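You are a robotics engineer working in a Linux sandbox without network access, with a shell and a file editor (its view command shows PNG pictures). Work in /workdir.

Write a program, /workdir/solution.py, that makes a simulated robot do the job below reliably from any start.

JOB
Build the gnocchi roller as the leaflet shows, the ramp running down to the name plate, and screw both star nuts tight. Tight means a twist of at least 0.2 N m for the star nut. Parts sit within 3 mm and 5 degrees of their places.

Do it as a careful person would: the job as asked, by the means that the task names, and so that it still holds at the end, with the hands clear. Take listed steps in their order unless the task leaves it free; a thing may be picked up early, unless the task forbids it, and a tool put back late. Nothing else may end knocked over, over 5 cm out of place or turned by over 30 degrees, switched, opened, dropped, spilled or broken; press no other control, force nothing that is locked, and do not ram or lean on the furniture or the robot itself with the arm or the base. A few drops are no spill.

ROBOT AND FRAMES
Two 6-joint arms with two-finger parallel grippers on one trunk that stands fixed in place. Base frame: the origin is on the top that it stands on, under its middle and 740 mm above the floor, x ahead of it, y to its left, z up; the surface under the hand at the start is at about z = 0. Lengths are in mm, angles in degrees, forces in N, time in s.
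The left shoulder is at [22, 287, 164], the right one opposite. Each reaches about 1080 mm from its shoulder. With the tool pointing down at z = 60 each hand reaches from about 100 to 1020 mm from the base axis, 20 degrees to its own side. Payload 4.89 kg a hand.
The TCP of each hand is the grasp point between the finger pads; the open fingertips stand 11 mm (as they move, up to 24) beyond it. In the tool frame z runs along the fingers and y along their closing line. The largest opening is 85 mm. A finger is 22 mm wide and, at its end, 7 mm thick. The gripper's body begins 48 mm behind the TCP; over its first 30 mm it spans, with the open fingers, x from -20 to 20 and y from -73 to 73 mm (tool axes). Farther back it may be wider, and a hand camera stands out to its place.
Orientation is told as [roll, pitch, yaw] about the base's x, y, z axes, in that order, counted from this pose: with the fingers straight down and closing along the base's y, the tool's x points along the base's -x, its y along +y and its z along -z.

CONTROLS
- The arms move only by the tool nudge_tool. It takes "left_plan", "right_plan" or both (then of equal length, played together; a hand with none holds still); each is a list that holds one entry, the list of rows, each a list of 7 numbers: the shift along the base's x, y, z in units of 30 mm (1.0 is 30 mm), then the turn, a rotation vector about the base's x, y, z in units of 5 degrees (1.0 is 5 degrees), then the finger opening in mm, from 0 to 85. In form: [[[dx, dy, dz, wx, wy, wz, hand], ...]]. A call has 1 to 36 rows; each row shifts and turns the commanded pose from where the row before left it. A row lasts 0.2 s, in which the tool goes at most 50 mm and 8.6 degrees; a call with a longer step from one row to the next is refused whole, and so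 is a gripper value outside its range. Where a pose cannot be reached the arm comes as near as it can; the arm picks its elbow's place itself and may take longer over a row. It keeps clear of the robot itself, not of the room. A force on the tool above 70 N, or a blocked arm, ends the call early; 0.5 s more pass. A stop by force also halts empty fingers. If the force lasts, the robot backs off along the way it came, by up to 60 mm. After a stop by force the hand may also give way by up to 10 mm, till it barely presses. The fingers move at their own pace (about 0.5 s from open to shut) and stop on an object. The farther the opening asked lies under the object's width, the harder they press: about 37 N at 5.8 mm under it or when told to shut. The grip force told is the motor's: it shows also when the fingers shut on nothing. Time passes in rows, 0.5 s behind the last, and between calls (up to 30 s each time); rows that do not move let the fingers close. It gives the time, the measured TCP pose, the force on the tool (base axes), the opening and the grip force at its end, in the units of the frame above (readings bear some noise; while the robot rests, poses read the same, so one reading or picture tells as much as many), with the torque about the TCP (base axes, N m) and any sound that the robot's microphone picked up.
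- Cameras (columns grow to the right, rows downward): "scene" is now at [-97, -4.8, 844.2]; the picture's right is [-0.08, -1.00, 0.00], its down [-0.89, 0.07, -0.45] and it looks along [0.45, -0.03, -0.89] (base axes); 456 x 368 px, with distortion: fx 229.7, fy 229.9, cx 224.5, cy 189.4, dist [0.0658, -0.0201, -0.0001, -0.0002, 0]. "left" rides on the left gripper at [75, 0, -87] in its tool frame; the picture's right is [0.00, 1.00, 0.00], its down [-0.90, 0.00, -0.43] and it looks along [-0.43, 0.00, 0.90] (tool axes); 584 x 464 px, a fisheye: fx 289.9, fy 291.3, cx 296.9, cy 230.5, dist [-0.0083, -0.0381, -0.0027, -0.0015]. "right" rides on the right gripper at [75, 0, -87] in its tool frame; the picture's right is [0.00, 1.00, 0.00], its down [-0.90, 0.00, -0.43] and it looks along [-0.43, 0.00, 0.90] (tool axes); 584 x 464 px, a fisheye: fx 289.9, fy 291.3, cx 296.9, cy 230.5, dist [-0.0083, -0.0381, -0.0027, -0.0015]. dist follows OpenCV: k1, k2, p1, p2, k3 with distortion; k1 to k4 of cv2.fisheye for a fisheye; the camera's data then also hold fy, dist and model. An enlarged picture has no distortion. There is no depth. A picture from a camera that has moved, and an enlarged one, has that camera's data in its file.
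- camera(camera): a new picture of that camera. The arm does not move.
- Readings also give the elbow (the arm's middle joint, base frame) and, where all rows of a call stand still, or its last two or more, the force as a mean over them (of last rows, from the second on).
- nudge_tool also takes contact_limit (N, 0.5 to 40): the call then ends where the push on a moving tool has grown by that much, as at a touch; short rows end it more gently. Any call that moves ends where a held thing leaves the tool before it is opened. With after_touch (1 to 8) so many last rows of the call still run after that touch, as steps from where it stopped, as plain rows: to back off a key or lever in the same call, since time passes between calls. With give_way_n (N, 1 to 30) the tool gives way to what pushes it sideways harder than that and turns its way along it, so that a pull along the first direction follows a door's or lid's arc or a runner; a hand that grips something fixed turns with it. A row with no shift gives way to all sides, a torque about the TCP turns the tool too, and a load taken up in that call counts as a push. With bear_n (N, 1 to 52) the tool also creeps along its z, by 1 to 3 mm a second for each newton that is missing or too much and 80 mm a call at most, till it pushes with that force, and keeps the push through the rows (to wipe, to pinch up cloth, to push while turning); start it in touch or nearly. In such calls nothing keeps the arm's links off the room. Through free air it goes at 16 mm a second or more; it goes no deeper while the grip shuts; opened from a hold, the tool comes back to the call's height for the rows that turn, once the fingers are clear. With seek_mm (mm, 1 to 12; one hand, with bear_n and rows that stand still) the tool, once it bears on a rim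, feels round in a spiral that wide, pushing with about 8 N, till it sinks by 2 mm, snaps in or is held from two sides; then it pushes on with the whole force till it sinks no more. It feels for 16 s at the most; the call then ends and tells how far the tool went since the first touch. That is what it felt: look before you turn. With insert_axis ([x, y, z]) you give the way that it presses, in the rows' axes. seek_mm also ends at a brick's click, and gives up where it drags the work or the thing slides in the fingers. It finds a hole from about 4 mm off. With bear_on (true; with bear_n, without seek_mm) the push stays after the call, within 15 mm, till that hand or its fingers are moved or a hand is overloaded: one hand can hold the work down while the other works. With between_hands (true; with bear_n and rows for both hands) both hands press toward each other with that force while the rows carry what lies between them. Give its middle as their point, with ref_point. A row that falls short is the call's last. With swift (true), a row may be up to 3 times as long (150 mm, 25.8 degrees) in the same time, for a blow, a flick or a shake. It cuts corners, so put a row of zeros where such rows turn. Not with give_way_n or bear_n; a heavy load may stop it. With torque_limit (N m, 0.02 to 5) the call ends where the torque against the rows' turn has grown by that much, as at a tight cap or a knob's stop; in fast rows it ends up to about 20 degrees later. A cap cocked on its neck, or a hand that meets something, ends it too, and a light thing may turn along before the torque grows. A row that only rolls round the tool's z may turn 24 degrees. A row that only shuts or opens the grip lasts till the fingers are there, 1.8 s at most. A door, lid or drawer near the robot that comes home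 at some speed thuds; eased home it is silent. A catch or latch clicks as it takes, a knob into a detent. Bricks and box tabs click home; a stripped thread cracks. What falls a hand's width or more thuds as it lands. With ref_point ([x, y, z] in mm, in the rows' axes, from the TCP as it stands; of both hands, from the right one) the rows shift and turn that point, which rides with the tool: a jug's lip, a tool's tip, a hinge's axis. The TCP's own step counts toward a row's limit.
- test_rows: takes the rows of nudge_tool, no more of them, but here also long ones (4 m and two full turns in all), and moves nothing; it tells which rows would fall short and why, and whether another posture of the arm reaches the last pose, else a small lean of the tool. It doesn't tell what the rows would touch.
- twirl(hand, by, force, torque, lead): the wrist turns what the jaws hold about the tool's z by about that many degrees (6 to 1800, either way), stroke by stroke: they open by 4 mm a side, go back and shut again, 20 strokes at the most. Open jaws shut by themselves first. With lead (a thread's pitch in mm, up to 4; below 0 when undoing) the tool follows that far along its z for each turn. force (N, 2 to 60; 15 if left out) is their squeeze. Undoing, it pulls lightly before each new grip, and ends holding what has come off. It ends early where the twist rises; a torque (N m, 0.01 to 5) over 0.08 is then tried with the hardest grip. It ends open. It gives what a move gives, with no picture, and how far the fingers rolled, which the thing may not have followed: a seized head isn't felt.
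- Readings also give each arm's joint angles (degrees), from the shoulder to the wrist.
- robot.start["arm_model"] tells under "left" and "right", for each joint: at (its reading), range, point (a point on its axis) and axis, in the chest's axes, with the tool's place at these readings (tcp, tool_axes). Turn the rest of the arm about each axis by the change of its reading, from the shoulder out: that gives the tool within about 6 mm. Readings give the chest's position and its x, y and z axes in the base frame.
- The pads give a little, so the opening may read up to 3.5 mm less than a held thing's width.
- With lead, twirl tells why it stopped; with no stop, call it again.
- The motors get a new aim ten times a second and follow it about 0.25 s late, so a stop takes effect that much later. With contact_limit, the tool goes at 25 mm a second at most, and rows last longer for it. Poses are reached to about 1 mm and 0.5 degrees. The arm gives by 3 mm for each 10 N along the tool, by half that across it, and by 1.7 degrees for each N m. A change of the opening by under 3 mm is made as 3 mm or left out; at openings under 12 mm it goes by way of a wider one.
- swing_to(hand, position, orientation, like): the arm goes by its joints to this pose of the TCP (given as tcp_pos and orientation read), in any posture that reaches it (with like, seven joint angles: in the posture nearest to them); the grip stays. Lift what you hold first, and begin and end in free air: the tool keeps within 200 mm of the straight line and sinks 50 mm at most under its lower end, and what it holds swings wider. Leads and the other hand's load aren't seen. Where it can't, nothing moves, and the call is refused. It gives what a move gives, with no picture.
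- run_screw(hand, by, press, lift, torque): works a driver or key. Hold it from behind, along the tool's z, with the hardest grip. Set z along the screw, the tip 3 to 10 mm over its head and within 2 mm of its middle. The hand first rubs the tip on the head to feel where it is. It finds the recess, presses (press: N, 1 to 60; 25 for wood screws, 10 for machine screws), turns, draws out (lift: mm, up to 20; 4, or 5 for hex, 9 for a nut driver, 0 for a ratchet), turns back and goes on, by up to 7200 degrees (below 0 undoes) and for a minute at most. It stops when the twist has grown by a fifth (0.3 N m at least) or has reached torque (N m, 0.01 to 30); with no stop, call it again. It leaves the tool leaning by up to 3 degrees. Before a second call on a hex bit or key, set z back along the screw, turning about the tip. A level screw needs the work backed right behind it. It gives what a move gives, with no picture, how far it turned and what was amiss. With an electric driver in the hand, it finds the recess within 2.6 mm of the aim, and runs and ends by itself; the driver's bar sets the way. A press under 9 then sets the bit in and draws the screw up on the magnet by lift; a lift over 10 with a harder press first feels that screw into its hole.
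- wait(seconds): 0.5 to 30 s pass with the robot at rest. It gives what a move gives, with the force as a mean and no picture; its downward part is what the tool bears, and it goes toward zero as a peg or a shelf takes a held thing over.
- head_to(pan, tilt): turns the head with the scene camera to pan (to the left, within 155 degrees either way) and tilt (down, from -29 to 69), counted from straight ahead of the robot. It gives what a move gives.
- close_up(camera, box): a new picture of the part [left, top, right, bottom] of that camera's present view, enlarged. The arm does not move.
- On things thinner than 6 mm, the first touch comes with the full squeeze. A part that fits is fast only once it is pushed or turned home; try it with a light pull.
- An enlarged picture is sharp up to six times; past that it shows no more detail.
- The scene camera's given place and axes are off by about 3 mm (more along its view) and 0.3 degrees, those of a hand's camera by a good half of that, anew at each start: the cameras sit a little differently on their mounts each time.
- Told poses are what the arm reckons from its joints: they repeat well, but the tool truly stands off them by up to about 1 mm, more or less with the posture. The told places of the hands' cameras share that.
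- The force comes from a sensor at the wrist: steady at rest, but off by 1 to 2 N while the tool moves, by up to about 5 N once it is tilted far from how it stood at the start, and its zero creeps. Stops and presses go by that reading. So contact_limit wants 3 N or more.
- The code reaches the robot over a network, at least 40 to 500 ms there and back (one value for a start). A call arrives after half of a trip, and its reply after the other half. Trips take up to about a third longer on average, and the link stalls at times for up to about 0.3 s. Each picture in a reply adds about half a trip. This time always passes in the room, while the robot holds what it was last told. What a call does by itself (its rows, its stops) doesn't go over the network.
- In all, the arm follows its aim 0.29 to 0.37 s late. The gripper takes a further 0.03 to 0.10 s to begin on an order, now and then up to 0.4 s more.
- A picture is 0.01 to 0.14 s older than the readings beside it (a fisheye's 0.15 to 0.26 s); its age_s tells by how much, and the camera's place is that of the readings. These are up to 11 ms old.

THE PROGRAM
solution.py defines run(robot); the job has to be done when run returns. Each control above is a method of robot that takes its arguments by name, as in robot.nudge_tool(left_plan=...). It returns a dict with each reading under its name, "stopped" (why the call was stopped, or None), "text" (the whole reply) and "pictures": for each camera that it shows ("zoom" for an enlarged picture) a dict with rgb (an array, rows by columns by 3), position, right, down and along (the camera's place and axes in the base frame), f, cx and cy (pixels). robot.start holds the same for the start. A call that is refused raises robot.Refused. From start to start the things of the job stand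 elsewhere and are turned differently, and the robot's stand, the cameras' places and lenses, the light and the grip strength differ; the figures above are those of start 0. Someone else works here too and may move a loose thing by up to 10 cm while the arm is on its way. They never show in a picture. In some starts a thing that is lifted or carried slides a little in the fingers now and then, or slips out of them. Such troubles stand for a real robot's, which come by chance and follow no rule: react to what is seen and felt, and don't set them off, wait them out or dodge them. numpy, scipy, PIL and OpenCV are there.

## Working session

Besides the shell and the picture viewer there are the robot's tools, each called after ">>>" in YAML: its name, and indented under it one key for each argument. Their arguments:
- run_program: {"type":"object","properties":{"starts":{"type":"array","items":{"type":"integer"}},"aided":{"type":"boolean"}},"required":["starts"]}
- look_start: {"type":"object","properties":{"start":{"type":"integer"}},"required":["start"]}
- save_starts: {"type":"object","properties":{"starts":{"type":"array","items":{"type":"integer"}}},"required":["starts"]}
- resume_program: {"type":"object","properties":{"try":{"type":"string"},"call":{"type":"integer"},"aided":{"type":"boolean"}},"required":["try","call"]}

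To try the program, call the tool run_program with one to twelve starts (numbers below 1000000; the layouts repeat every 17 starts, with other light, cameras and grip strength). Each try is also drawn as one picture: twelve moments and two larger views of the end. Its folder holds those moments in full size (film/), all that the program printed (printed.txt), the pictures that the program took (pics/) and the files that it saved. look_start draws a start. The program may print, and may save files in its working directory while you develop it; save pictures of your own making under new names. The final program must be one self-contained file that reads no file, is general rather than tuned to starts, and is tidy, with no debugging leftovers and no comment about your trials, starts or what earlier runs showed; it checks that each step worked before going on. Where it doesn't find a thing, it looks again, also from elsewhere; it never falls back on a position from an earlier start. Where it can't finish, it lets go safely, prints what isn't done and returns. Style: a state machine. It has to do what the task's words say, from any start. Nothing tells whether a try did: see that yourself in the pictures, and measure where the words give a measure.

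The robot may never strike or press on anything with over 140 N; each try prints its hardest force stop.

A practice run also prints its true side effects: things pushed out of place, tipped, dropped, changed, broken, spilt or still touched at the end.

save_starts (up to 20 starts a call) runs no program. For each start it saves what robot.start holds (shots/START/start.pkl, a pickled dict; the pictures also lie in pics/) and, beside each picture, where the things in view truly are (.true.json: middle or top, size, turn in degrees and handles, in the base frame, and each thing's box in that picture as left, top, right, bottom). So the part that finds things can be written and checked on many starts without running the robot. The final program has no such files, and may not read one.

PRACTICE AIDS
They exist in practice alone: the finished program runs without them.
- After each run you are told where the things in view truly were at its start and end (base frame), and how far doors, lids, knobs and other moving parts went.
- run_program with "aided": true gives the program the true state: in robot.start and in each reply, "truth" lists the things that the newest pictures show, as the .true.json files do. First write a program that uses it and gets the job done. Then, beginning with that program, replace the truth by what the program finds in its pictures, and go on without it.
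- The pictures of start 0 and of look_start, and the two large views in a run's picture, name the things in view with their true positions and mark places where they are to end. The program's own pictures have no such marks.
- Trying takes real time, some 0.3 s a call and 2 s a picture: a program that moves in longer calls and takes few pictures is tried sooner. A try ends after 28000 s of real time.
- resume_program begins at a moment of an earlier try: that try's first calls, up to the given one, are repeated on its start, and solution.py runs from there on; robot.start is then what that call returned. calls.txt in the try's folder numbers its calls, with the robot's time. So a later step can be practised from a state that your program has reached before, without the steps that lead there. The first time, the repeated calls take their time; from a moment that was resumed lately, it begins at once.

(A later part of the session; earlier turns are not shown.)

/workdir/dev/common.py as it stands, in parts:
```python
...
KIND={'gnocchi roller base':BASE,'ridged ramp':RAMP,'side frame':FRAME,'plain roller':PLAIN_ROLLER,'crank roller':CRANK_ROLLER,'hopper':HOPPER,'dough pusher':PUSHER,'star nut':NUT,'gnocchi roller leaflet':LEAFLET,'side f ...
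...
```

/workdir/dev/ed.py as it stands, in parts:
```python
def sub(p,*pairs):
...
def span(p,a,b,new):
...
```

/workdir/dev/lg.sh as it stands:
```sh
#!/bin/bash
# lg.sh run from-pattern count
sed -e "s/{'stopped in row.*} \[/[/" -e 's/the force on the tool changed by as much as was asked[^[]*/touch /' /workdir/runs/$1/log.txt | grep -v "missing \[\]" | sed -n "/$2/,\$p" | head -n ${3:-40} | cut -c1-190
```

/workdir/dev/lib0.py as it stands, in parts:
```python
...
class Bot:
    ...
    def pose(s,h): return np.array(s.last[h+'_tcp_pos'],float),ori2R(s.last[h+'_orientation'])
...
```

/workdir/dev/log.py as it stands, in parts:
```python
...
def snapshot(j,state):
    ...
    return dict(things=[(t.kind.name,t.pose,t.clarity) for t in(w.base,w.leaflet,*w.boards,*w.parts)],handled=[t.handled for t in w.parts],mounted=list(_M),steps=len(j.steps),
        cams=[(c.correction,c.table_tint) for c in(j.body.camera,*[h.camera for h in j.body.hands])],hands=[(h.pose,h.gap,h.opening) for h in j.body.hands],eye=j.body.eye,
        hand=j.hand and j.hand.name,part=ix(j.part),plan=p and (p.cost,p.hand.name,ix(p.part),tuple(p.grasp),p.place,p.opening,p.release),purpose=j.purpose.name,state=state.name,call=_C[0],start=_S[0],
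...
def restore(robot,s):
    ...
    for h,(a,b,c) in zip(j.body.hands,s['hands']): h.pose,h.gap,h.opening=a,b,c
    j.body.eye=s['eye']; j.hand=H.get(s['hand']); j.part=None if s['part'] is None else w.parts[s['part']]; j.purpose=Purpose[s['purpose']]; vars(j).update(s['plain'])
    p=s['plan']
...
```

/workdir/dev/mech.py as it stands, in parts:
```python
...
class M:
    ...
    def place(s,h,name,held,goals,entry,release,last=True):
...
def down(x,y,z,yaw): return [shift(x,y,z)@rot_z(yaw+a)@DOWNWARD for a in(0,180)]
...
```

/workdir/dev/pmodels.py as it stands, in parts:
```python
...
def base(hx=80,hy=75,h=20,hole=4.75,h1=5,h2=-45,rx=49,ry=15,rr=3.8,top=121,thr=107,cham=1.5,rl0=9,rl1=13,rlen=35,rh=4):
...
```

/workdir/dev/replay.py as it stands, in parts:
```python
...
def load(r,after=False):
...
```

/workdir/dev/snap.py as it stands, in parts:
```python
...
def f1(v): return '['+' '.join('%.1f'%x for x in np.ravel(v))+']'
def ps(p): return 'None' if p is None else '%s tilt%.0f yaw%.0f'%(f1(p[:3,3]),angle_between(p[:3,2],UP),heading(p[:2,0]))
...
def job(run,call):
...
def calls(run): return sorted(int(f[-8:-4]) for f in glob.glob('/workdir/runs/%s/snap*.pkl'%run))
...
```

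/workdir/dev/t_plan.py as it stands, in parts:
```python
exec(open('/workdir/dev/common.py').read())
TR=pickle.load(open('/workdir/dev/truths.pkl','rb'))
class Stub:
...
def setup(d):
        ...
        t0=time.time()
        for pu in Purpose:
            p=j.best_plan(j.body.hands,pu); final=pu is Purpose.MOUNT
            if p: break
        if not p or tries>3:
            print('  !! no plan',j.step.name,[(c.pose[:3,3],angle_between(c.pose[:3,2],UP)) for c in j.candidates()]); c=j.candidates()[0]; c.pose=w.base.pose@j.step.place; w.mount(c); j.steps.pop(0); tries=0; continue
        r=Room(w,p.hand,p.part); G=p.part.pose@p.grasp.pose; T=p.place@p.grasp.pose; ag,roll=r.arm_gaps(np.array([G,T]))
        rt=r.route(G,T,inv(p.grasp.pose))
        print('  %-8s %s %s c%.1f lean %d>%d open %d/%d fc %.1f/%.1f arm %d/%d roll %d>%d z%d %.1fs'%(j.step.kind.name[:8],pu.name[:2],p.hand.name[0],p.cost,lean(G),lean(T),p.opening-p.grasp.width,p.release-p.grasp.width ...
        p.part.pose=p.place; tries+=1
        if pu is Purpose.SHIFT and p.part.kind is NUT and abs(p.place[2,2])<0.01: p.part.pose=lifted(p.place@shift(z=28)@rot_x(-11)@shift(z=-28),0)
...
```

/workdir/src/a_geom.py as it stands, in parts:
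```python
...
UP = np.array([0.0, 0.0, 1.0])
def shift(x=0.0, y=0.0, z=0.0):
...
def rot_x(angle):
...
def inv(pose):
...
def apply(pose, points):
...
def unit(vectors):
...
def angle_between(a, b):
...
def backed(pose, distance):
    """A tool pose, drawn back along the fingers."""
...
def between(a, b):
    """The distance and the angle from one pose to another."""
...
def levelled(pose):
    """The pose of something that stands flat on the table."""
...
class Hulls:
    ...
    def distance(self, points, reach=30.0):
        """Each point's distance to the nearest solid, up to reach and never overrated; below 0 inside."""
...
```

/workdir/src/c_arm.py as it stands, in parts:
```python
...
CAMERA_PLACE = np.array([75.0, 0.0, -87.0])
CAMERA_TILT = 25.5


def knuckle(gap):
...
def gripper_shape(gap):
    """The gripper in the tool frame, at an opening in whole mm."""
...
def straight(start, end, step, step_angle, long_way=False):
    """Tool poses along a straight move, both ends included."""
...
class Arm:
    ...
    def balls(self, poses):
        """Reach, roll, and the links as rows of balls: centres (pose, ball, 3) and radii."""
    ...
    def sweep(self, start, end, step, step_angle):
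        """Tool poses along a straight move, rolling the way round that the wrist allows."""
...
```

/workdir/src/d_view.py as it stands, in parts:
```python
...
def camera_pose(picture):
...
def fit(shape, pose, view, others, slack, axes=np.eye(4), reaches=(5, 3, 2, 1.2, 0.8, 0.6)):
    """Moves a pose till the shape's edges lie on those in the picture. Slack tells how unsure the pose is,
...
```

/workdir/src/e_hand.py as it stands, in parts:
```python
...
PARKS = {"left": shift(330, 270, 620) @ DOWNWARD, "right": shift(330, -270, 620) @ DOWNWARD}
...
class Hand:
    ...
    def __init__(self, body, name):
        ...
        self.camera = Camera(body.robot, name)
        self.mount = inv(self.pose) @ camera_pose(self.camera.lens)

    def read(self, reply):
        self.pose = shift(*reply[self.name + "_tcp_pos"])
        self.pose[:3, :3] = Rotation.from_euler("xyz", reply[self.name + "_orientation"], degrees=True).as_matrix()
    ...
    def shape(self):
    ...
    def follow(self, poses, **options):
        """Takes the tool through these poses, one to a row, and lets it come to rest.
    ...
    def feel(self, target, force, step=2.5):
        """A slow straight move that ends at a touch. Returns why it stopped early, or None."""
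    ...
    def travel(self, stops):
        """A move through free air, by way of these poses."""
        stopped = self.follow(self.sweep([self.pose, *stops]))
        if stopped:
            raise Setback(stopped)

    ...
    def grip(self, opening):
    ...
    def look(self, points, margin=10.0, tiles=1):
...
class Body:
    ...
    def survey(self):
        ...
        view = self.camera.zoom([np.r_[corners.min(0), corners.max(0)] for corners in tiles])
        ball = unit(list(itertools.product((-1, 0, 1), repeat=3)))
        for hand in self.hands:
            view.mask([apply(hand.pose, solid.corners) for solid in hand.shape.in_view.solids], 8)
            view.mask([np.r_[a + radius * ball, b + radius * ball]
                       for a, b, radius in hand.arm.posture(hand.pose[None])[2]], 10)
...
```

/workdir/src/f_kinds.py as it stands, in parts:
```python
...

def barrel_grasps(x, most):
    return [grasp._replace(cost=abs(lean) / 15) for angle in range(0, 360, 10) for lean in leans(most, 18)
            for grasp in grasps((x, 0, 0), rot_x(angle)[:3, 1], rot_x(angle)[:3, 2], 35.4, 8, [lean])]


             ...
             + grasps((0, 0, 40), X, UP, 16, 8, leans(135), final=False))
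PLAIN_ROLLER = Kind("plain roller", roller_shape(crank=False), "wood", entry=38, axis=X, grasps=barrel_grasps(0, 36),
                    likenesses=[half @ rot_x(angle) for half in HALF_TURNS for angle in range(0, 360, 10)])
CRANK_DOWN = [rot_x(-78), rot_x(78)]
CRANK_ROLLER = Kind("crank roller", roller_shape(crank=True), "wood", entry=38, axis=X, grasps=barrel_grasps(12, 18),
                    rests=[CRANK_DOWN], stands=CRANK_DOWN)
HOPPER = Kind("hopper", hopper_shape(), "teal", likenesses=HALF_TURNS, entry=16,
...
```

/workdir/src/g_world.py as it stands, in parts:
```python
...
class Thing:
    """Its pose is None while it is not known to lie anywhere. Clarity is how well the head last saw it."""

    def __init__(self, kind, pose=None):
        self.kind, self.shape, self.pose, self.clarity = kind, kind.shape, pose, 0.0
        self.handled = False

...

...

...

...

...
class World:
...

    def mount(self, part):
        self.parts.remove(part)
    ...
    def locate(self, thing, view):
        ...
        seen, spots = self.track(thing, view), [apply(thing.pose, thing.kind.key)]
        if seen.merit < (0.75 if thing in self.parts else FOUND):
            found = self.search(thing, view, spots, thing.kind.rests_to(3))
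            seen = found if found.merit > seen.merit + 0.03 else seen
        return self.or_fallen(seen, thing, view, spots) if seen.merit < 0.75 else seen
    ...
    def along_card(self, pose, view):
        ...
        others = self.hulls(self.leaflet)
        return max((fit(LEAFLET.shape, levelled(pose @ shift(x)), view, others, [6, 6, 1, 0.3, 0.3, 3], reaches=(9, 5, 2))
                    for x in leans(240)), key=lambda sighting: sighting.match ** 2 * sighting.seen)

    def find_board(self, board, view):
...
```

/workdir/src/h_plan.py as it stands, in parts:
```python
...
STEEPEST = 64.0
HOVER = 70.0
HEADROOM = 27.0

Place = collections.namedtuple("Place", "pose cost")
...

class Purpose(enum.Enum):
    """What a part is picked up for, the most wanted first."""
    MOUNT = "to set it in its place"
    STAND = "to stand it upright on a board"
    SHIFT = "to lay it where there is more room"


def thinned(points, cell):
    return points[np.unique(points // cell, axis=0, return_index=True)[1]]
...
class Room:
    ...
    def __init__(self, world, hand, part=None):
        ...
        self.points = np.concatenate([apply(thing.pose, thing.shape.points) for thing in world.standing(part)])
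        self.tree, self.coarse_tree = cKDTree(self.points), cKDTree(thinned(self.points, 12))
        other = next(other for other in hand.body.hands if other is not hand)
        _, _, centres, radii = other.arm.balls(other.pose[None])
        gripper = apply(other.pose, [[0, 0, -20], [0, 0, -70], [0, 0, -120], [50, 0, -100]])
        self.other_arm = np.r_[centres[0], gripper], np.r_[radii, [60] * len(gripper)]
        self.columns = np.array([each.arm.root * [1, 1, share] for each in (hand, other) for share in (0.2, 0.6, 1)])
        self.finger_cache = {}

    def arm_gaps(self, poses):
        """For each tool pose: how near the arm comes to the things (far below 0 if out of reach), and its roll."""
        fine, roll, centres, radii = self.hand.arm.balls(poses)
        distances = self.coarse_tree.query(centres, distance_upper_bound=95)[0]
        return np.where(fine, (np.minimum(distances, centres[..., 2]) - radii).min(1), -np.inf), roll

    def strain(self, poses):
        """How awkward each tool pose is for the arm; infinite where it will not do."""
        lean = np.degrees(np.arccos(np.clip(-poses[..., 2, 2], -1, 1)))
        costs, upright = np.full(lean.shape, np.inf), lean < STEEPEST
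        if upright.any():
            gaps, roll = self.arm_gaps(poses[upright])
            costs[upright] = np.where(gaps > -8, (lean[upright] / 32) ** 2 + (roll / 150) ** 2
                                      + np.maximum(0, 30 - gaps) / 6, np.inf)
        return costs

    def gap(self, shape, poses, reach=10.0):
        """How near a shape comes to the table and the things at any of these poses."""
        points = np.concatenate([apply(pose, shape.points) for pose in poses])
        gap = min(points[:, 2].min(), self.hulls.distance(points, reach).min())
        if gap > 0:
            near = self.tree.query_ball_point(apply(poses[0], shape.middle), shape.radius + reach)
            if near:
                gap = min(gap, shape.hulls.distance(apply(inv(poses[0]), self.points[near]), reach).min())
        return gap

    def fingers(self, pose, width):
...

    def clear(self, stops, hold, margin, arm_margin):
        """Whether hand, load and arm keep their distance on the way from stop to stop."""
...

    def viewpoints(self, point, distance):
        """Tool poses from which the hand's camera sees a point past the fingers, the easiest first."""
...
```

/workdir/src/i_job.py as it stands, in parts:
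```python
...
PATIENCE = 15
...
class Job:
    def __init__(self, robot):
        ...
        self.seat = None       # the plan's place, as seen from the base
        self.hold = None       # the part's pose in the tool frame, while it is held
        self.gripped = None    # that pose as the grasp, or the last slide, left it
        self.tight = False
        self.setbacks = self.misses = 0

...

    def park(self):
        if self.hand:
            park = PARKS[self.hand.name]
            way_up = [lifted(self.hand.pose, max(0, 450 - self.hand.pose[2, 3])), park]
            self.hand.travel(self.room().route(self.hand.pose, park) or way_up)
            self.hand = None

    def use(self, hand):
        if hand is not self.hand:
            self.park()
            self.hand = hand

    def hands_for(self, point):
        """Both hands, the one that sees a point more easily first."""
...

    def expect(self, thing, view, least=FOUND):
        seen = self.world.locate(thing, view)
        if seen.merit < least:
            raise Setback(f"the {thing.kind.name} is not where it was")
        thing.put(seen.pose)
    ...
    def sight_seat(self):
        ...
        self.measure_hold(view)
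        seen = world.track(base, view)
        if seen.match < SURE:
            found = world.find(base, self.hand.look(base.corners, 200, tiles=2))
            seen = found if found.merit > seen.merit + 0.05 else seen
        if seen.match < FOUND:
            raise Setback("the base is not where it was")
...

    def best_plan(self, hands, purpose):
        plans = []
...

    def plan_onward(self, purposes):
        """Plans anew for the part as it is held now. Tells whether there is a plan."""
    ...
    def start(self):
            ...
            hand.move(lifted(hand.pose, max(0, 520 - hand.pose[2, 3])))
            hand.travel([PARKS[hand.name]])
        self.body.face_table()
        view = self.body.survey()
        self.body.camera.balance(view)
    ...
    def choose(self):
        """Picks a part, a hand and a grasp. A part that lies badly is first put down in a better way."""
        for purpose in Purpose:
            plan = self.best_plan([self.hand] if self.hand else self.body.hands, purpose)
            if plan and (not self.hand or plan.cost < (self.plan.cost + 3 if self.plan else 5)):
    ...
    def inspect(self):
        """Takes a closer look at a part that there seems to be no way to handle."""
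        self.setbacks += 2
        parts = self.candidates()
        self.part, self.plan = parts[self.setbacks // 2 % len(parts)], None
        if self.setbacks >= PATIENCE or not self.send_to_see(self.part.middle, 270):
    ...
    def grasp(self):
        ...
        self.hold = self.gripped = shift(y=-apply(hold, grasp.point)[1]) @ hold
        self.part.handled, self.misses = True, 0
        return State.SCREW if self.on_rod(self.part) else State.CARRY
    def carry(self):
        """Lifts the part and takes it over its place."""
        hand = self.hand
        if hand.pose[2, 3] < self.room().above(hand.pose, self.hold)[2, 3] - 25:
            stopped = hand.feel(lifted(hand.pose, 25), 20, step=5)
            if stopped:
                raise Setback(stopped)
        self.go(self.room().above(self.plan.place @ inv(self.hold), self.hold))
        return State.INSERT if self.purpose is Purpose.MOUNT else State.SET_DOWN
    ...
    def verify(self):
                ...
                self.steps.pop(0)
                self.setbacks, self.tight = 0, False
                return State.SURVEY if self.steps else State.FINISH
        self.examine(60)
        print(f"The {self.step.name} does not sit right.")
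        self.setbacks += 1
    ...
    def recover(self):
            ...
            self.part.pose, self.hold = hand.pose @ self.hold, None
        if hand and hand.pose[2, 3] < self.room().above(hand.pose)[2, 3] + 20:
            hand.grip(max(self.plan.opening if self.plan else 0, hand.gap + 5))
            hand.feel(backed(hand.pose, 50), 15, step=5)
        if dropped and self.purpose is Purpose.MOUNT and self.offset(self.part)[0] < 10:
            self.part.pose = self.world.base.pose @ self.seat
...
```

```bash
cd /workdir; export OMP_NUM_THREADS=1 OPENBLAS_NUM_THREADS=1; cat > /tmp/t5.py <<'E'
exec(open('/workdir/dev/snap.py').read())
j,s=job('013_start22',200); w=j.world; print(ps(w.leaflet.pose), f1(w.leaflet.middle))
for h in j.body.hands: h.pose=PARKS[h.name]
part=j.candidates()[0]
for h in j.body.hands:
    r=Room(w,h,part); print(h.name)
    for lat in (-54,-36,-18,0,18,36,54):
        row=[]
        for ang in (-40,-45,-50,-55,-60):
          for sgn in (-1,):
            a=sgn*ang
            best=None
            for g in grasps((12,0,0),rot_x(a)[:3,1],-rot_x(a)[:3,2],35.4,8,[lat]):
                goal=w.base.pose@j.step.place@g.pose
                gaps,roll=r.arm_gaps(np.array([goal,backed(goal,45)])); f=r.fingers(goal,35.4)
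                if np.isfinite(f.cost) and np.isfinite(gaps.min()): best='%d:%d/%d f%.1f L%d r%d'%(a,*gaps.clip(-99,99),f.cost,angle_between(goal[:3,2],-UP),roll[0])
            row.append(best or '-')
        print('  ',lat,' | '.join(row))
E
python3 /tmp/t5.py
```

```text
[178.8 -4.6 1.8] tilt0 yaw89 [179.3 -4.4 134.3]
left
   -54 - | - | - | - | -
   -36 - | - | - | - | -
   -18 - | - | - | - | 60:-15/-26 f1.7 L61 r-76
   0 - | - | 50:15/9 f2.4 L50 r-74 | 55:8/2 f1.2 L55 r-76 | 60:1/-4 f0.1 L60 r-78
   18 - | - | - | - | 60:13/11 f1.9 L61 r-80
   36 - | - | - | - | -
   54 - | - | - | - | -
right
   -54 - | - | - | - | -
   -36 - | - | - | - | -
   -18 - | - | - | - | 60:-2/-5 f1.7 L61 r-102
   0 - | - | 50:-3/-10 f2.4 L50 r-108 | 55:-11/-18 f1.2 L55 r-106 | 60:-19/-24 f0.1 L60 r-104
   18 - | - | - | - | 60:-40/-38 f1.9 L61 r-105
   36 - | - | - | - | -
   54 - | - | - | - | -
```

```bash
cd /workdir; export OMP_NUM_THREADS=1 OPENBLAS_NUM_THREADS=1; sed -i 's/for lat in (-54,-36,-18,0,18,36,54):/for lat,dep in itertools.product((-9,0,9),(8,5)):/; s/35.4,8,\[lat\]/35.4,dep,[lat]/; s/print(.  .,lat,/print("  ",lat,dep,/' /tmp/t5.py; python3 /tmp/t5.py; cat > /tmp/t6.py <<'E'
exec(open('/workdir/dev/snap.py').read())
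for run,c in (('013_start27',480),('013_start28',246),('013_start23',224)):
    j,s=job(run,c); print(run,ps(j.world.leaflet.pose),f1(j.world.leaflet.middle))
E
python3 /tmp/t6.py; dev/lg.sh 013_start28 "CHOOSE.*hopper" 12
```

```text
[178.8 -4.6 1.8] tilt0 yaw89 [179.3 -4.4 134.3]
left
   -9 8 - | - | - | 55:1/-7 f2.0 L55 r-75 | 60:-6/-14 f0.9 L60 r-77
   -9 5 - | 45:19/11 f2.5 L45 r-71 | 50:9/1 f1.2 L50 r-73 | 55:0/-8 f0.4 L55 r-75 | 60:-7/-15 f0.0 L60 r-77
   0 8 - | - | 50:15/9 f2.4 L50 r-74 | 55:8/2 f1.2 L55 r-76 | 60:1/-4 f0.1 L60 r-78
   0 5 - | 45:23/18 f1.9 L45 r-72 | 50:15/9 f0.6 L50 r-74 | 55:7/1 f0.0 L55 r-76 | 60:1/-4 f0.0 L60 r-78
   9 8 - | - | - | 55:13/9 f2.1 L55 r-77 | 60:7/3 f1.0 L60 r-79
   9 5 - | 45:27/24 f2.6 L45 r-74 | 50:20/16 f1.4 L50 r-76 | 55:13/9 f0.4 L55 r-77 | 60:7/3 f0.0 L60 r-79
right
   -9 8 - | - | - | 55:-3/-8 f2.0 L55 r-105 | 60:-10/-13 f0.9 L60 r-103
   -9 5 - | 45:11/7 f2.5 L45 r-109 | 50:3/0 f1.2 L50 r-107 | 55:-4/-8 f0.4 L55 r-105 | 60:-10/-13 f0.0 L60 r-103
   0 8 - | - | 50:-3/-10 f2.4 L50 r-108 | 55:-11/-18 f1.2 L55 r-106 | 60:-19/-24 f0.1 L60 r-104
   0 5 - | 45:5/-1 f1.9 L45 r-110 | 50:-3/-11 f0.6 L50 r-108 | 55:-12/-19 f0.0 L55 r-106 | 60:-19/-24 f0.0 L60 r-104
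   9 8 - | - | - | 55:-20/-30 f2.1 L55 r-107 | 60:-28/-34 f1.0 L60 r-104
   9 5 - | 45:-2/-11 f2.6 L45 r-111 | 50:-11/-21 f1.4 L50 r-109 | 55:-20/-31 f0.4 L55 r-107 | 60:-29/-35 f0.0 L60 r-104
013_start27 [198.8 -270.7 -0.5] tilt0 yaw130 [198.6 -270.6 132.0]
013_start28 [174.1 -52.9 1.1] tilt1 yaw94 [172.5 -53.4 133.6]
013_start23 [177.5 15.4 -1.9] tilt1 yaw91 [178.4 15.2 130.6]
CHOOSE t=375 cpu=76 wall=08:26:00 call~237 hopper
  plan MOUNT right c5.9 w 36.8 open 55 55 lean 0>0 from [523.1 -296.5 16.2] tilt0 yaw34 to [452.5 40.5 104.2] tilt0 yaw81
APPROACH t=375 cpu=77 wall=08:26:04 call~241 hopper
   see d046 hopper d [-1.2 0.6 0.4 0.5 0.2 -0.1] m0.95 e0.94 c0.96 s1.00
   see d047 hopper d [0.1 -0.1 -0.1 -0.1 -0.0 0.0] m0.96 e0.95 c0.97 s1.00
GRASP t=386 cpu=77 wall=08:26:15 call~246 hopper
  gap 36.7
CARRY t=398 cpu=77 wall=08:26:32 call~253 hopper
INSERT t=405 cpu=77 wall=08:26:46 call~255 hopper
   hold d048 [0.2 0.1 0.9 0.3 -0.1 0.2] m0.90 e0.89 c0.92 s0.68 gap 36.7
   base d049 [-0.4 -1.6 1.2 -0.1 -0.1 -0.2] m0.86 s0.41 to go [1.3 -1.0 -42.0 -0.3 0.4 -0.2]
   hold d050 [-0.1 0.1 0.0 0.0 0.1 0.0] m0.88 e0.88 c0.88 s0.68 gap 36.7
```

```bash
cd /workdir; export OMP_NUM_THREADS=1 OPENBLAS_NUM_THREADS=1; cat > /tmp/e2.py <<'E'
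exec(open('/workdir/dev/ed.py').read())
# ---- kinds
sub('f_kinds.py','''def barrel_grasps(x, most):
    return [grasp._replace(cost=abs(lean) / 15) for angle in range(0, 360, 10) for lean in leans(most, 18)
            for grasp in grasps((x, 0, 0), rot_x(angle)[:3, 1], rot_x(angle)[:3, 2], 35.4, 8, [lean])]
''','''def barrel_grasps(x, step, angles, depths):
    """Grasps from all sides of a roller; deep ones at right angles to its axle are the best."""
    return [grasp for spin, lean, depth in itertools.product(range(0, 360, step), angles, depths) for grasp in grasps(
        (x, 0, 0), rot_x(spin)[:3, 1], rot_x(spin)[:3, 2], 35.4, depth, [lean], abs(lean) / 15 + (8 - depth) / 2)]
''','''entry=38, axis=X, grasps=barrel_grasps(0, 36),
''','''entry=38, axis=X,
                    grasps=barrel_grasps(0, 10, leans(36, 18), [8]),
''','''entry=38, axis=X, grasps=barrel_grasps(12, 18),
                    rests=''','''entry=38, axis=X,
                    grasps=barrel_grasps(12, 5, leans(18, 9), [8, 5]), rests=''')
# ---- arm
sub('c_arm.py','''CAMERA_TILT = 25.5
''','''CAMERA_TILT = 25.5
BALL = unit([way for way in itertools.product((-1, 0, 1), repeat=3) if any(way)])
''')
# ---- hand
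sub('e_hand.py','''        self.mount = inv(self.pose) @ camera_pose(self.camera.lens)
''','''        self.mount = inv(self.pose) @ camera_pose(self.camera.lens)
        self.trail = []      # the way that it has come through free air since it was parked
        self.shunned = []    # poses at which something has gone wrong in the present step
''','''        stopped = self.follow(self.sweep([self.pose, *stops]))
        if stopped:
''','''        poses = [self.pose, *self.sweep([self.pose, *stops])]
        stopped = self.follow(poses[1:])
        self.trail += poses[:np.argmin([sum(between(pose, self.pose)) for pose in poses])] + [self.pose]
        if stopped:
''','''        ball = unit(list(itertools.product((-1, 0, 1), repeat=3)))
''','','np.r_[a + radius * ball, b + radius * ball]','np.r_[a + radius * BALL, b + radius * BALL]')
# ---- world
sub('g_world.py','''    """Its pose is None while it is not known to lie anywhere. Clarity is how well the head last saw it."""
''','''    """Its pose is None while it is not known to lie anywhere. Clarity is how well the head last saw it,
    handled how often it has been picked up."""
''','self.handled = False','self.handled = 0',
'''    def mount(self, part):''','''    def in_the_way(self, step):
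        """The loose parts of other kinds that lie under a step's part when that is in its place."""
        points = np.concatenate([apply(self.base.pose @ step.place @ rot_x(spin), step.kind.shape.points[:: 3])
                                 for spin in step.spins])
        cover = cKDTree(points[:, :2])
        return [part for part in self.loose() if part.kind is not step.kind
                and cover.query(apply(part.pose, part.shape.points)[:, :2])[0].min() < 8]

    def mount(self, part):'''.replace('[:: 3]','[::3]'),
'''        if seen.merit < (0.75 if thing in self.parts else FOUND):
''','''        if seen.merit < (0.75 if thing in self.parts else FOUND):
            spots += self.likely_spots(thing, view, spots[0], 45.0, 1) if thing in self.parts else []
''','''        return max((fit(LEAFLET.shape, levelled(pose @ shift(x)), view, others, [6, 6, 1, 0.3, 0.3, 3], reaches=(9, 5, 2))
                    for x in leans(240)), key=lambda sighting: sighting.match ** 2 * sighting.seen)
''','''        fits = [fit(LEAFLET.shape, levelled(pose @ shift(x)), view, others, [6, 6, 1, 0.3, 0.3, 3], reaches=(9, 5, 2))
                for x in leans(240)]
        return self.track_from(max(fits, key=lambda sighting: sighting.match ** 2 * sighting.seen).pose)
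'''.replace('''        return self.track_from(max(fits, key=lambda sighting: sighting.match ** 2 * sighting.seen).pose)
''','''        best = max(fits, key=lambda sighting: sighting.match ** 2 * sighting.seen)
        return fit(LEAFLET.shape, levelled(best.pose), view, others, [4, 4, 0.5, 0.2, 0.2, 2])
'''))
# ---- plan
sub('h_plan.py','''HOVER = 70.0
HEADROOM = 27.0
''','''HOVER, BACK_OFF = 70.0, 50.0
HEADROOM, ELBOW_ROOM = 27.0, 5.0
''')
span('h_plan.py','class Purpose','def thinned','''class Purpose(enum.Enum):
    """What a part is picked up for. The value is the cost of the handling that is still to come after it."""
    MOUNT = 0     # to set it in its place
    STAND = 14    # to stand it on a board so that it can be set in from there
    SHIFT = 21    # to lay it where there is more room


''')
span('h_plan.py','        self.tree, self.coarse_tree','    def gap(self','''        other = next(other for other in hand.body.hands if other is not hand)
        _, _, centres, radii = other.arm.balls(other.pose[None])
        gripper = apply(other.pose, [[0, 0, -20], [0, 0, -70], [0, 0, -120], [50, 0, -100]])
        columns = [each.arm.root * [1, 1, share] for each in (hand, other) for share in (0.2, 0.6, 1)]
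        centres, radii = np.r_[columns, centres[0], gripper], np.r_[[60] * 6, radii, [60] * 4]
        self.robot_balls = centres, radii
        other_arm = (centres[3:, None] + radii[3:, None, None] * BALL).reshape(-1, 3)
        rim = [] if world.leaflet.pose is None else [apply(world.leaflet.pose, LEAFLET.shape.edge_points)]
        self.tree = cKDTree(self.points)
        self.coarse_tree = cKDTree(np.concatenate([thinned(self.points, 12), other_arm, *rim]))
        self.finger_cache = {}

    def arm_gaps(self, poses):
        """For each tool pose: how near the arm comes to anything (far below 0 if out of reach), and its roll."""
        fine, roll, centres, radii = self.hand.arm.balls(poses)
        distances = self.coarse_tree.query(centres, distance_upper_bound=95)[0]
        return np.where(fine, (np.minimum(distances, centres[..., 2]) - radii).min(1), -np.inf), roll

    def strain(self, poses):
        """How awkward it is for the arm to come to each tool pose and to leave it; infinite where it will not do."""
        lean = np.degrees(np.arccos(np.clip(-poses[..., 2, 2], -1, 1)))
        costs, upright = np.full(lean.shape, np.inf), lean < STEEPEST
        if upright.any():
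            gaps, roll = self.arm_gaps(poses[upright])
            gaps = np.minimum(gaps, self.arm_gaps(backed(poses[upright], BACK_OFF))[0])
            costs[upright] = np.where(gaps > ELBOW_ROOM, (lean[upright] / 32) ** 2 + (roll / 150) ** 2
                                      + (np.maximum(0, 32 - gaps) / 10) ** 2, np.inf)
        for pose in self.hand.shunned:
            near = np.linalg.norm(poses[..., :2, 3] - pose[:2, 3], axis=-1) < 130
            costs += 3 * near * np.exp(-(turns_between(poses, pose) / 25) ** 2)
        return costs

''')
span('h_plan.py','    def clear(self','    def viewpoints','''    def swept(self, stops, hold):
        """The tool poses on a way from stop to stop, and the points of the gripper and its load at each."""
        poses, outline = self.hand.sweep(stops, 25, 10), self.outline(hold)
        return poses, np.array([apply(pose, outline) for pose in poses])

    def arm_clear(self, stops, hold, margin):
        """Whether on this way the arm keeps its distance from everything, and the hand from the robot."""
        poses, points = self.swept(stops, hold)
        gaps, roll = self.arm_gaps(poses)
        if gaps.min() < margin or np.abs(np.diff(roll, prepend=roll[0])).max() > 90:
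            return False
        _, _, centres, radii = self.hand.arm.balls(poses)
        few, upper_arm = points[:, ::12], slice(0, len(radii) // 2)
        return min(ball_gaps(few, *self.robot_balls).min(),
                   ball_gaps(few, centres[:, None, upper_arm], radii[upper_arm]).min()) > 8

    def route(self, start, end, hold=None):
        """Stops on a way from one tool pose to another: up, across and down. None if there is no way."""
        first, last = self.arm_gaps(np.array([start, end]))[0]
        for margin, headroom in itertools.product((25.0, 10.0), (HEADROOM, 60, 110, 170, 250)):
            up, across = self.above(start, hold, headroom), self.above(end, hold, headroom)
            arm_margin = min(margin, max(first, -8) - 2, max(last, ELBOW_ROOM) - 2)
            if (self.arm_clear([start, up, across, end], hold, arm_margin)
                    and self.hulls.distance(self.swept([up, across], hold)[1].reshape(-1, 3), margin).min() >= margin
                    and self.gap(gripper_shape(40), straight(end, across, 25, 10)) > 0
                    and self.gap(gripper_shape(40), straight(up, start, 25, 10)[:-1]) > -4):
                return [up, across, end]
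        return None

    def way_back(self, end):
        """A way to a pose, if need be by going back along the hand's trail till a way opens."""
        trail = [self.hand.pose, *self.hand.trail[::-1]]
        for i in range(0, len(trail), 4):
            stops = self.route(trail[i], end)
            if stops:
                return trail[1:i + 1] + stops
        return trail[1:] + [end]

''')
# ---- job
span('i_job.py','    def park(self):','    def use(self','''    def park(self):
        if self.hand:
            self.hand.travel(self.room().way_back(PARKS[self.hand.name]))
            self.hand.trail, self.hand = [], None

    def let_go(self, opening):
        """Opens the fingers and draws them back. Returns why they stopped early, or None."""
        hand, self.hold = self.hand, None
        hand.grip(opening)
        back = backed(hand.pose, BACK_OFF)
        return hand.feel(back, 12, step=5) if self.room().arm_gaps(back[None])[0][0] > 0 else None

''')
sub('i_job.py','''    def expect(self, thing, view, least=FOUND):
        seen = self.world.locate(thing, view)
        if seen.merit < least:
''','''    def look_round(self, thing, seen):
        """This sighting or, if it leaves doubt, a better one from a wider picture."""
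        if seen.match < SURE:
            found = self.world.find(thing, self.hand.look(thing.corners, 200, tiles=2), ranks=3)
            return found if found.merit > seen.merit + 0.05 else seen
        return seen

    def expect(self, thing, view, least=FOUND):
        seen = self.look_round(thing, self.world.locate(thing, view))
        if seen.merit < least:
''','''        seen = world.track(base, view)
        if seen.match < SURE:
            found = world.find(base, self.hand.look(base.corners, 200, tiles=2))
            seen = found if found.merit > seen.merit + 0.05 else seen
''','''        seen = self.look_round(base, world.track(base, view))
''')
span('i_job.py','    def best_plan','    def plan_onward','''    def tasks(self):
        """The parts that may be picked up next, and what for. What lies in the way is put aside first."""
        in_the_way = self.world.in_the_way(self.step) if self.setbacks < PATIENCE // 3 else []
        return (in_the_way, [Purpose.STAND, Purpose.SHIFT]) if in_the_way else (self.candidates(), list(Purpose))

    def best_plan(self, hands):
        """The cheapest plan and its purpose. The more a part has been handled, the less a detour is worth."""
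        parts, purposes = self.tasks()
        best = None, None
        for purpose, part, hand in itertools.product(purposes, parts, hands):
            to_come = purpose.value * (1 + part.handled)
            if not best[0] or best[0].cost > to_come + 1:
                grasps = [grasp for grasp in part.kind.grasps if grasp.final or purpose is not Purpose.MOUNT]
                places = [place._replace(cost=place.cost + to_come) for place in self.places(part, purpose)]
                plan = places and Room(self.world, hand, part).plan(grasps, places)
                if plan and (not best[0] or plan.cost < best[0].cost):
                    best = plan, purpose
        return best

''')
sub('i_job.py','if not best[0] or best[0].cost > to_come + 1:','if not best[0] or best[0].cost > to_come:')
span('i_job.py','        for purpose in Purpose:\n            plan = self.best_plan','        if self.hand:\n            self.park()\n            return State.CHOOSE','''        plan, purpose = self.best_plan([self.hand] if self.hand else self.body.hands)
        if plan and (not self.hand or plan.cost < (self.plan.cost + 3 if self.plan else 5)):
            self.adopt(plan, purpose)
            return State.APPROACH
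''')
sub('i_job.py','''        self.setbacks += 2
        parts = self.candidates()
''','''        parts, self.setbacks = self.tasks()[0], self.setbacks + 2
''','self.part.handled, self.misses = True, 0','self.part.handled, self.misses = self.part.handled + 1, 0',
'''        self.hold = None
        hand.grip(fingers.opening or self.plan.release)
        stopped = hand.feel(backed(hand.pose, 60), 12, step=5)
''','''        stopped = self.let_go(fingers.opening or self.plan.release)
''','''                self.setbacks, self.tight = 0, False
''','''                self.setbacks, self.tight = 0, False
                for hand in self.body.hands:
                    hand.shunned.clear()
''','''        hand = self.hand
        if self.holding():
            self.misses += 1
''','''        hand = self.hand
        if hand:
            hand.shunned.append(hand.pose)
        if self.holding():
            self.misses += 1
''','''        if hand and hand.pose[2, 3] < self.room().above(hand.pose)[2, 3] + 20:
            hand.grip(max(self.plan.opening if self.plan else 0, hand.gap + 5))
            hand.feel(backed(hand.pose, 50), 15, step=5)
''','''        if hand and hand.pose[2, 3] < self.room().above(hand.pose, headroom=10)[2, 3]:
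            self.let_go(max(self.plan.opening if self.plan else 0, hand.gap + 5))
''','''                self.hold = None
                self.hand.grip(self.hand.gap + 14)
                self.hand.feel(backed(self.hand.pose, 50), 15, step=5)
''','''                self.let_go(self.hand.gap + 14)
''','''            hand.travel([PARKS[hand.name]])
''','''            hand.travel([PARKS[hand.name]])
            hand.trail.clear()
''')
E
python3 /tmp/e2.py; python3 - <<'E'
s=open('/workdir/dev/t_plan.py').read()
s=s.replace("""        for pu in Purpose:
            p=j.best_plan(j.body.hands,pu); final=pu is Purpose.MOUNT
            if p: break
""","""        p,pu=j.best_plan(j.body.hands); final=pu is Purpose.MOUNT
""").replace("j.step.kind.name[:8]","p.part.kind.name[:8]").replace("p.part.pose=p.place; tries+=1","p.part.pose=p.place; tries+=1; p.part.handled+=1").replace("c%.1f lean","c%.1f lean").replace("p.cost,lean(G)","p.cost-pu.value*(1+p.part.handled),lean(G)")
s=s.replace("ag,roll=r.arm_gaps(np.array([G,T]))","ag,roll=r.arm_gaps(np.array([G,T])); ag=np.minimum(ag,r.arm_gaps(backed(np.array([G,T]),50))[0])")
open('/workdir/dev/t_plan.py','w').write(s)
E
cat > dev/add_truth.py <<'E'
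# adds the first stock of a run as a layout for the planner's tests
exec(open('/workdir/dev/snap.py').read())
TR=pickle.load(open('/workdir/dev/truths.pkl','rb')); NAME={v.name:k for k,v in KIND.items()}
try: LAY=pickle.load(open('/workdir/dev/layouts.pkl','rb'))
except Exception: LAY={'lay_start%s'%d.split('start')[1]:v for d,v in TR.items()}
for run in sys.argv[1:]:
    for c in calls(run):
        j,s=job(run,c)
        if s['state']=='CHOOSE':
            LAY.setdefault('lay_start%d'%(int(run.split('start')[1])%17),[(NAME[n],p) for n,p,_ in s['things'] if p is not None]); break
pickle.dump(LAY,open('/workdir/dev/layouts.pkl','wb')); print(sorted(int(k[9:]) for k in LAY))
E
sed -i "s#truths.pkl#layouts.pkl#" dev/t_plan.py; sed -i 's/j.body.eye=s/for h,t in zip(j.body.hands,s.get("trails",())): h.trail,h.shunned=t\n    j.body.eye=s/; s/,eye=j.body.eye,/,eye=j.body.eye,trails=[(h.trail,h.shunned) for h in j.body.hands],/' dev/log.py; python3 dev/add_truth.py 013_start22 013_start23 013_start27 013_start28; (python3 dev/t_plan.py 5 6 10 11 0 9 > /tmp/p1.txt 2>&1 &) ; python3 dev/t_plan.py 2 3 4 7 8 15 16 > /tmp/p2.txt 2>&1; sleep 20; cat /tmp/p1.txt /tmp/p2.txt | grep -v "side fra MO . c[12]\|plain ro MO . c[01]\|nut MO . c0\|ramp     MO . c3\|pu MO . c0"
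```

```text
[0, 2, 3, 4, 5, 6, 7, 8, 9, 10, 11, 15, 16]
== _start0
  side fra MO l c6.1 lean 45>45 open 18/18 fc 0.0/1.5 arm 99/99 roll 75>59 z222 0.9s
  crank ro MO l c4.7 lean 10>55 open 17/17 fc 0.1/0.3 arm 99/99 roll 91>-40 z181 2.9s
  hopper   MO l c0.2 lean 0>0 open 18/18 fc 0.0/0.0 arm 99/99 roll -8>-1 z182 0.3s
  star nut ST l c2.2 lean 20>20 open 17/17 fc 0.0/0.0 arm 99/99 roll 4>34 z221 6.6s
  star nut ST l c6.7 lean 37>53 open 11/17 fc 1.1/0.0 arm 99/86 roll 25>-22 z208 0.8s
== start10
  side fra MO l c6.1 lean 45>45 open 18/18 fc 0.0/1.5 arm 99/99 roll 75>58 z221 0.8s
  crank ro MO l c4.7 lean 4>55 open 17/17 fc 0.0/0.3 arm 99/99 roll 84>-41 z180 2.3s
  hopper   MO l c0.3 lean 0>0 open 18/18 fc 0.0/0.0 arm 99/99 roll -25>0 z182 0.2s
  star nut MO r c1.0 lean 0>0 open 17/17 fc 0.0/0.0 arm 48/99 roll -113>-77 z221 1.0s
  star nut SH l c3.1 lean 34>11 open 18/18 fc 0.0/0.0 arm 99/99 roll -71>6 z223 3.2s
  star nut ST l c5.1 lean 26>53 open 17/17 fc 0.2/0.0 arm 42/99 roll 7>38 z211 2.0s
== start11
  dough pu ST l c1.5 lean 1>0 open 18/18 fc 0.0/0.0 arm 99/99 roll 0>34 z217 2.8s
  crank ro MO l c4.4 lean 13>55 open 17/17 fc 0.0/0.3 arm 99/44 roll 5>-82 z180 2.4s
  hopper   ST l c6.3 lean 30>30 open 18/18 fc 0.0/0.0 arm 29/99 roll -8>79 z219 0.6s
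  hopper   MO l c0.6 lean 0>0 open 18/18 fc 0.0/0.0 arm 99/99 roll -31>-69 z182 0.3s
  star nut ST l c5.8 lean 25>60 open 17/17 fc 0.0/0.0 arm 32/99 roll 70>3 z243 0.9s
== _start5
  dough pu ST l c1.8 lean 0>0 open 18/18 fc 0.0/0.0 arm 99/99 roll 9>31 z217 3.6s
  crank ro MO l c7.4 lean 8>40 open 17/17 fc 0.0/2.2 arm 99/23 roll 3>-71 z183 3.0s
  hopper   MO r c1.2 lean 0>0 open 18/18 fc 0.0/0.0 arm 25/99 roll 79>52 z182 0.2s
  star nut ST l c5.8 lean 18>60 open 17/17 fc 0.0/0.0 arm 29/33 roll -3>11 z213 1.3s
== _start6
  ramp     MO r c4.1 lean 1>0 open 5/18 fc 2.1/0.4 arm 99/99 roll -16>144 z189 0.5s
  crank ro MO r c7.8 lean 5>40 open 17/17 fc 0.0/2.2 arm 31/24 roll -51>-113 z184 3.0s
  hopper   MO r c0.7 lean 1>0 open 18/18 fc 0.0/0.0 arm 44/99 roll 79>52 z182 0.2s
  star nut ST r c7.2 lean 30>60 open 17/17 fc 1.2/0.0 arm 32/30 roll -25>-5 z209 3.8s
== _start9
  dough pu ST l c4.3 lean 0>0 open 18/18 fc 0.0/0.0 arm 99/99 roll 22>11 z217 2.8s
  crank ro MO l c5.3 lean 13>55 open 17/17 fc 0.9/0.3 arm 99/99 roll 74>-43 z182 4.8s
  hopper   MO l c0.5 lean 0>0 open 18/18 fc 0.0/0.0 arm 99/99 roll 59>-1 z182 0.2s
  star nut ST r c3.8 lean 20>20 open 17/17 fc 0.0/0.0 arm 32/39 roll -56>-47 z234 8.4s
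== start15
  dough pu ST r c3.7 lean 0>0 open 18/18 fc 0.0/0.0 arm 99/31 roll -35>0 z217 4.0s
  crank ro MO l c4.4 lean 13>55 open 17/17 fc 0.0/0.3 arm 99/99 roll 3>-76 z181 2.6s
  hopper   MO l c5.1 lean 30>30 open 18/18 fc 0.0/0.0 arm 15/99 roll -53>-67 z180 0.3s
  star nut ST l c7.4 lean 35>45 open 4/17 fc 2.6/0.0 arm 99/99 roll -8>-2 z197 5.5s
  star nut ST l c11.6 lean 30>60 open 4/17 fc 2.2/0.0 arm 15/99 roll -19>-98 z213 2.4s
== start16
  crank ro MO r c6.1 lean 12>45 open 17/17 fc 0.0/1.0 arm 44/30 roll -52>-109 z184 2.5s
  hopper   MO r c1.1 lean 0>0 open 18/18 fc 0.0/0.0 arm 99/99 roll 113>55 z182 0.3s
  star nut ST r c4.5 lean 35>35 open 17/17 fc 0.0/0.0 arm 22/37 roll -17>-12 z218 2.1s
  star nut ST r c7.7 lean 37>53 open 17/17 fc 1.3/0.0 arm 99/48 roll 117>19 z208 1.6s
== _start2
  crank ro MO r c4.9 lean 3>55 open 17/17 fc 0.0/0.3 arm 99/99 roll 87>41 z182 2.1s
  hopper   MO r c2.0 lean 30>30 open 18/18 fc 0.0/0.0 arm 99/99 roll 9>3 z180 2.8s
  star nut ST r c2.5 lean 20>20 open 17/17 fc 0.0/0.0 arm 99/99 roll -16>-12 z234 4.7s
== _start3
  crank ro MO l c7.3 lean 7>40 open 17/17 fc 0.0/2.3 arm 41/24 roll -2>-72 z184 2.7s
  hopper   MO r c1.8 lean 0>0 open 18/18 fc 0.0/0.0 arm 20/99 roll -10>51 z182 0.3s
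  star nut SH l c1.9 lean 11>11 open 18/18 fc 0.2/0.0 arm 27/99 roll -21>16 z210 3.9s
  star nut ST r c6.6 lean 20>60 open 17/17 fc 0.0/0.0 arm 23/32 roll -31>-88 z213 1.1s
== _start4
  crank ro MO l c4.3 lean 2>55 open 17/17 fc 0.0/0.3 arm 99/99 roll -3>-73 z181 2.2s
  hopper   MO l c2.1 lean 15>15 open 18/18 fc 0.0/0.0 arm 21/99 roll -45>-55 z182 0.2s
  star nut SH l c3.5 lean 39>11 open 18/18 fc 0.6/0.0 arm 32/99 roll 3>17 z220 2.5s
  star nut ST l c6.6 lean 20>60 open 17/17 fc 0.0/0.0 arm 23/37 roll 9>-106 z213 0.6s
== _start7
  crank ro MO l c5.4 lean 7>50 open 17/17 fc 0.0/1.5 arm 99/25 roll 2>-74 z181 3.2s
  hopper   MO r c2.9 lean 15>15 open 18/18 fc 0.0/0.0 arm 18/99 roll 7>57 z182 0.2s
  star nut ST r c14.8 lean 29>60 open 17/17 fc 0.8/0.1 arm 5/29 roll -23>-138 z210 4.4s
  dough pu MO l c4.9 lean 37>45 open 18/18 fc 0.4/0.0 arm 34/28 roll 100>5 z251 0.5s
== _start8
  star nut SH l c3.9 lean 26>11 open 12/18 fc 1.2/0.0 arm 43/99 roll -57>-56 z191 3.5s
  crank ro MO l c4.4 lean 4>55 open 17/17 fc 0.0/0.3 arm 99/35 roll 0>-76 z181 1.7s
  hopper   MO l c1.2 lean 15>15 open 18/18 fc 0.0/0.0 arm 27/99 roll 8>-61 z182 0.2s
  star nut ST l c7.3 lean 23>60 open 7/17 fc 1.4/0.0 arm 36/37 roll 33>-58 z199 1.8s
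  star nut ST l c5.5 lean 26>53 open 17/17 fc 0.1/0.0 arm 99/32 roll -33>-88 z245 1.7s
```

```bash
cd /workdir; export OMP_NUM_THREADS=1 OPENBLAS_NUM_THREADS=1; cat > /tmp/t7.py <<'E'
import sys; sys.argv=['x']; __name__='m'
exec(open('/workdir/dev/t_plan.py').read())
def upto(d,n):
    j,w=setup(d)
    for k in range(n):
        c=min(j.candidates(),key=lambda c:(abs(c.pose[2,2])<0.9,np.linalg.norm(c.pose[:2,3]-w.base.pose[:2,3]))); c.pose=w.base.pose@j.step.place; w.mount(c); j.steps.pop(0)
    return j,w
j,w=upto('lay_start7',7); part=j.candidates()[0]; print(part.pose[:3,3])
for pu in Purpose:
    for h in j.body.hands:
        r=Room(w,h,part); p=r.plan([g for g in part.kind.grasps if g.final or pu is not Purpose.MOUNT],j.places(part,pu))
        if p: G=part.pose@p.grasp.pose; print(pu,h.name,p.cost,lean(G),p.grasp.width,r.arm_gaps(np.array([G,backed(G,50)]))[0],r.fingers(G,p.grasp.width))
j,w=upto('lay_start10',2); part=j.candidates()[0]; h=j.body.hands[0]; r=Room(w,h,part)
for g in part.kind.grasps[:14]:
    G=part.pose@g.pose; T=w.base.pose@j.step.place@g.pose; hold=inv(g.pose); up=r.above(G,hold)
    print(lean(G),r.strain(np.array([G,T])),r.arm_gaps(np.array([G,backed(G,70),up]))[0],r.route(h.pose,backed(G,70)) is not None,r.route(G,T,hold) is not None)
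for h in j.body.hands[1:]:
  r=Room(w,h,part)
  for g in part.kind.grasps[:14]:
    G=part.pose@g.pose; print('r',lean(G),r.arm_gaps(np.array([G,backed(G,70)]))[0])
E
python3 /tmp/t7.py; dev/lg.sh 013_start27 "CHOOSE.*second side" 14
```

```text
[ 511.92 -137.08   28.85]
Purpose.STAND right 14.797263269760828 29 26.2 [5.66 7.34] Fingers(cost=np.float64(0.8344024432107972), opening=44)
45 [ inf 2.59] [-inf -inf -inf] False False
45 [ inf 2.15] [-inf -inf -inf] False False
30 [ inf 1.38] [-inf -inf -inf] False False
30 [ inf 1.12] [-inf -inf -inf] False False
15 [ inf 0.64] [-inf -inf -inf] False False
15 [ inf 0.52] [-inf -inf -inf] False False
0 [ inf 0.35] [104. -inf -inf] False False
0 [ inf 0.37] [104. -inf -inf] False False
15 [0.55 0.51] [104. 104. -inf] True False
15 [0.6  0.66] [104. 104. -inf] True False
30 [1.17 1.1 ] [104. 104. -inf] True False
30 [1.3  1.41] [104. 104. -inf] True False
45 [2.22 2.13] [104. 104. 104.] True True
45 [2.45 2.64] [104. 104. 104.] True True
r 45 [-37.33 -34.83]
r 45 [-37.33 -34.83]
r 30 [-28.27 -23.72]
r 30 [-28.27 -23.72]
r 15 [-20.2 -14.1]
r 15 [-20.2 -14.1]
r 0 [-15.57  -9.38]
r 0 [-15.57  -9.38]
r 15 [-18.17 -12.28]
r 15 [-18.17 -12.28]
r 30 [-25.64 -23.48]
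r 30 [-25.64 -23.48]
r 45 [-35.49 -37.78]
r 45 [-35.49 -37.78]
CHOOSE t=210 cpu=63 wall=08:20:06 call~130 second side frame
    unreachable left [297.7 14.9 97.0] tilt165 yaw-134
    unreachable left [297.7 14.9 97.0] tilt165 yaw46
    unreachable left [293.3 10.2 96.9] tilt165 yaw46
    unreachable left [293.3 10.2 96.9] tilt165 yaw-134
  plan MOUNT left c4.1 w 16 open 34 34 lean 30>30 from [570.0 -313.7 16.1] tilt0 yaw135 to [295.7 12.9 19.9] tilt0 yaw136
APPROACH t=210 cpu=64 wall=08:20:13 call~140 second side frame
   see d022 side frame d [-0.7 1.1 1.0 0.6 0.3 0.1] m0.80 e0.77 c0.89 s1.00
   see d023 side frame d [-0.1 0.2 -0.4 0.2 0.0 -0.1] m0.86 e0.86 c0.88 s1.00
GRASP t=223 cpu=64 wall=08:20:29 call~145 second side frame
  gap 16.0
CARRY t=235 cpu=64 wall=08:20:47 call~152 second side frame
INSERT t=242 cpu=64 wall=08:21:08 call~154 second side frame
   hold d024 [0.3 0.2 -0.4 0.1 0.4 0.0] m0.82 e0.85 c0.74 s0.52 gap 16.0
```

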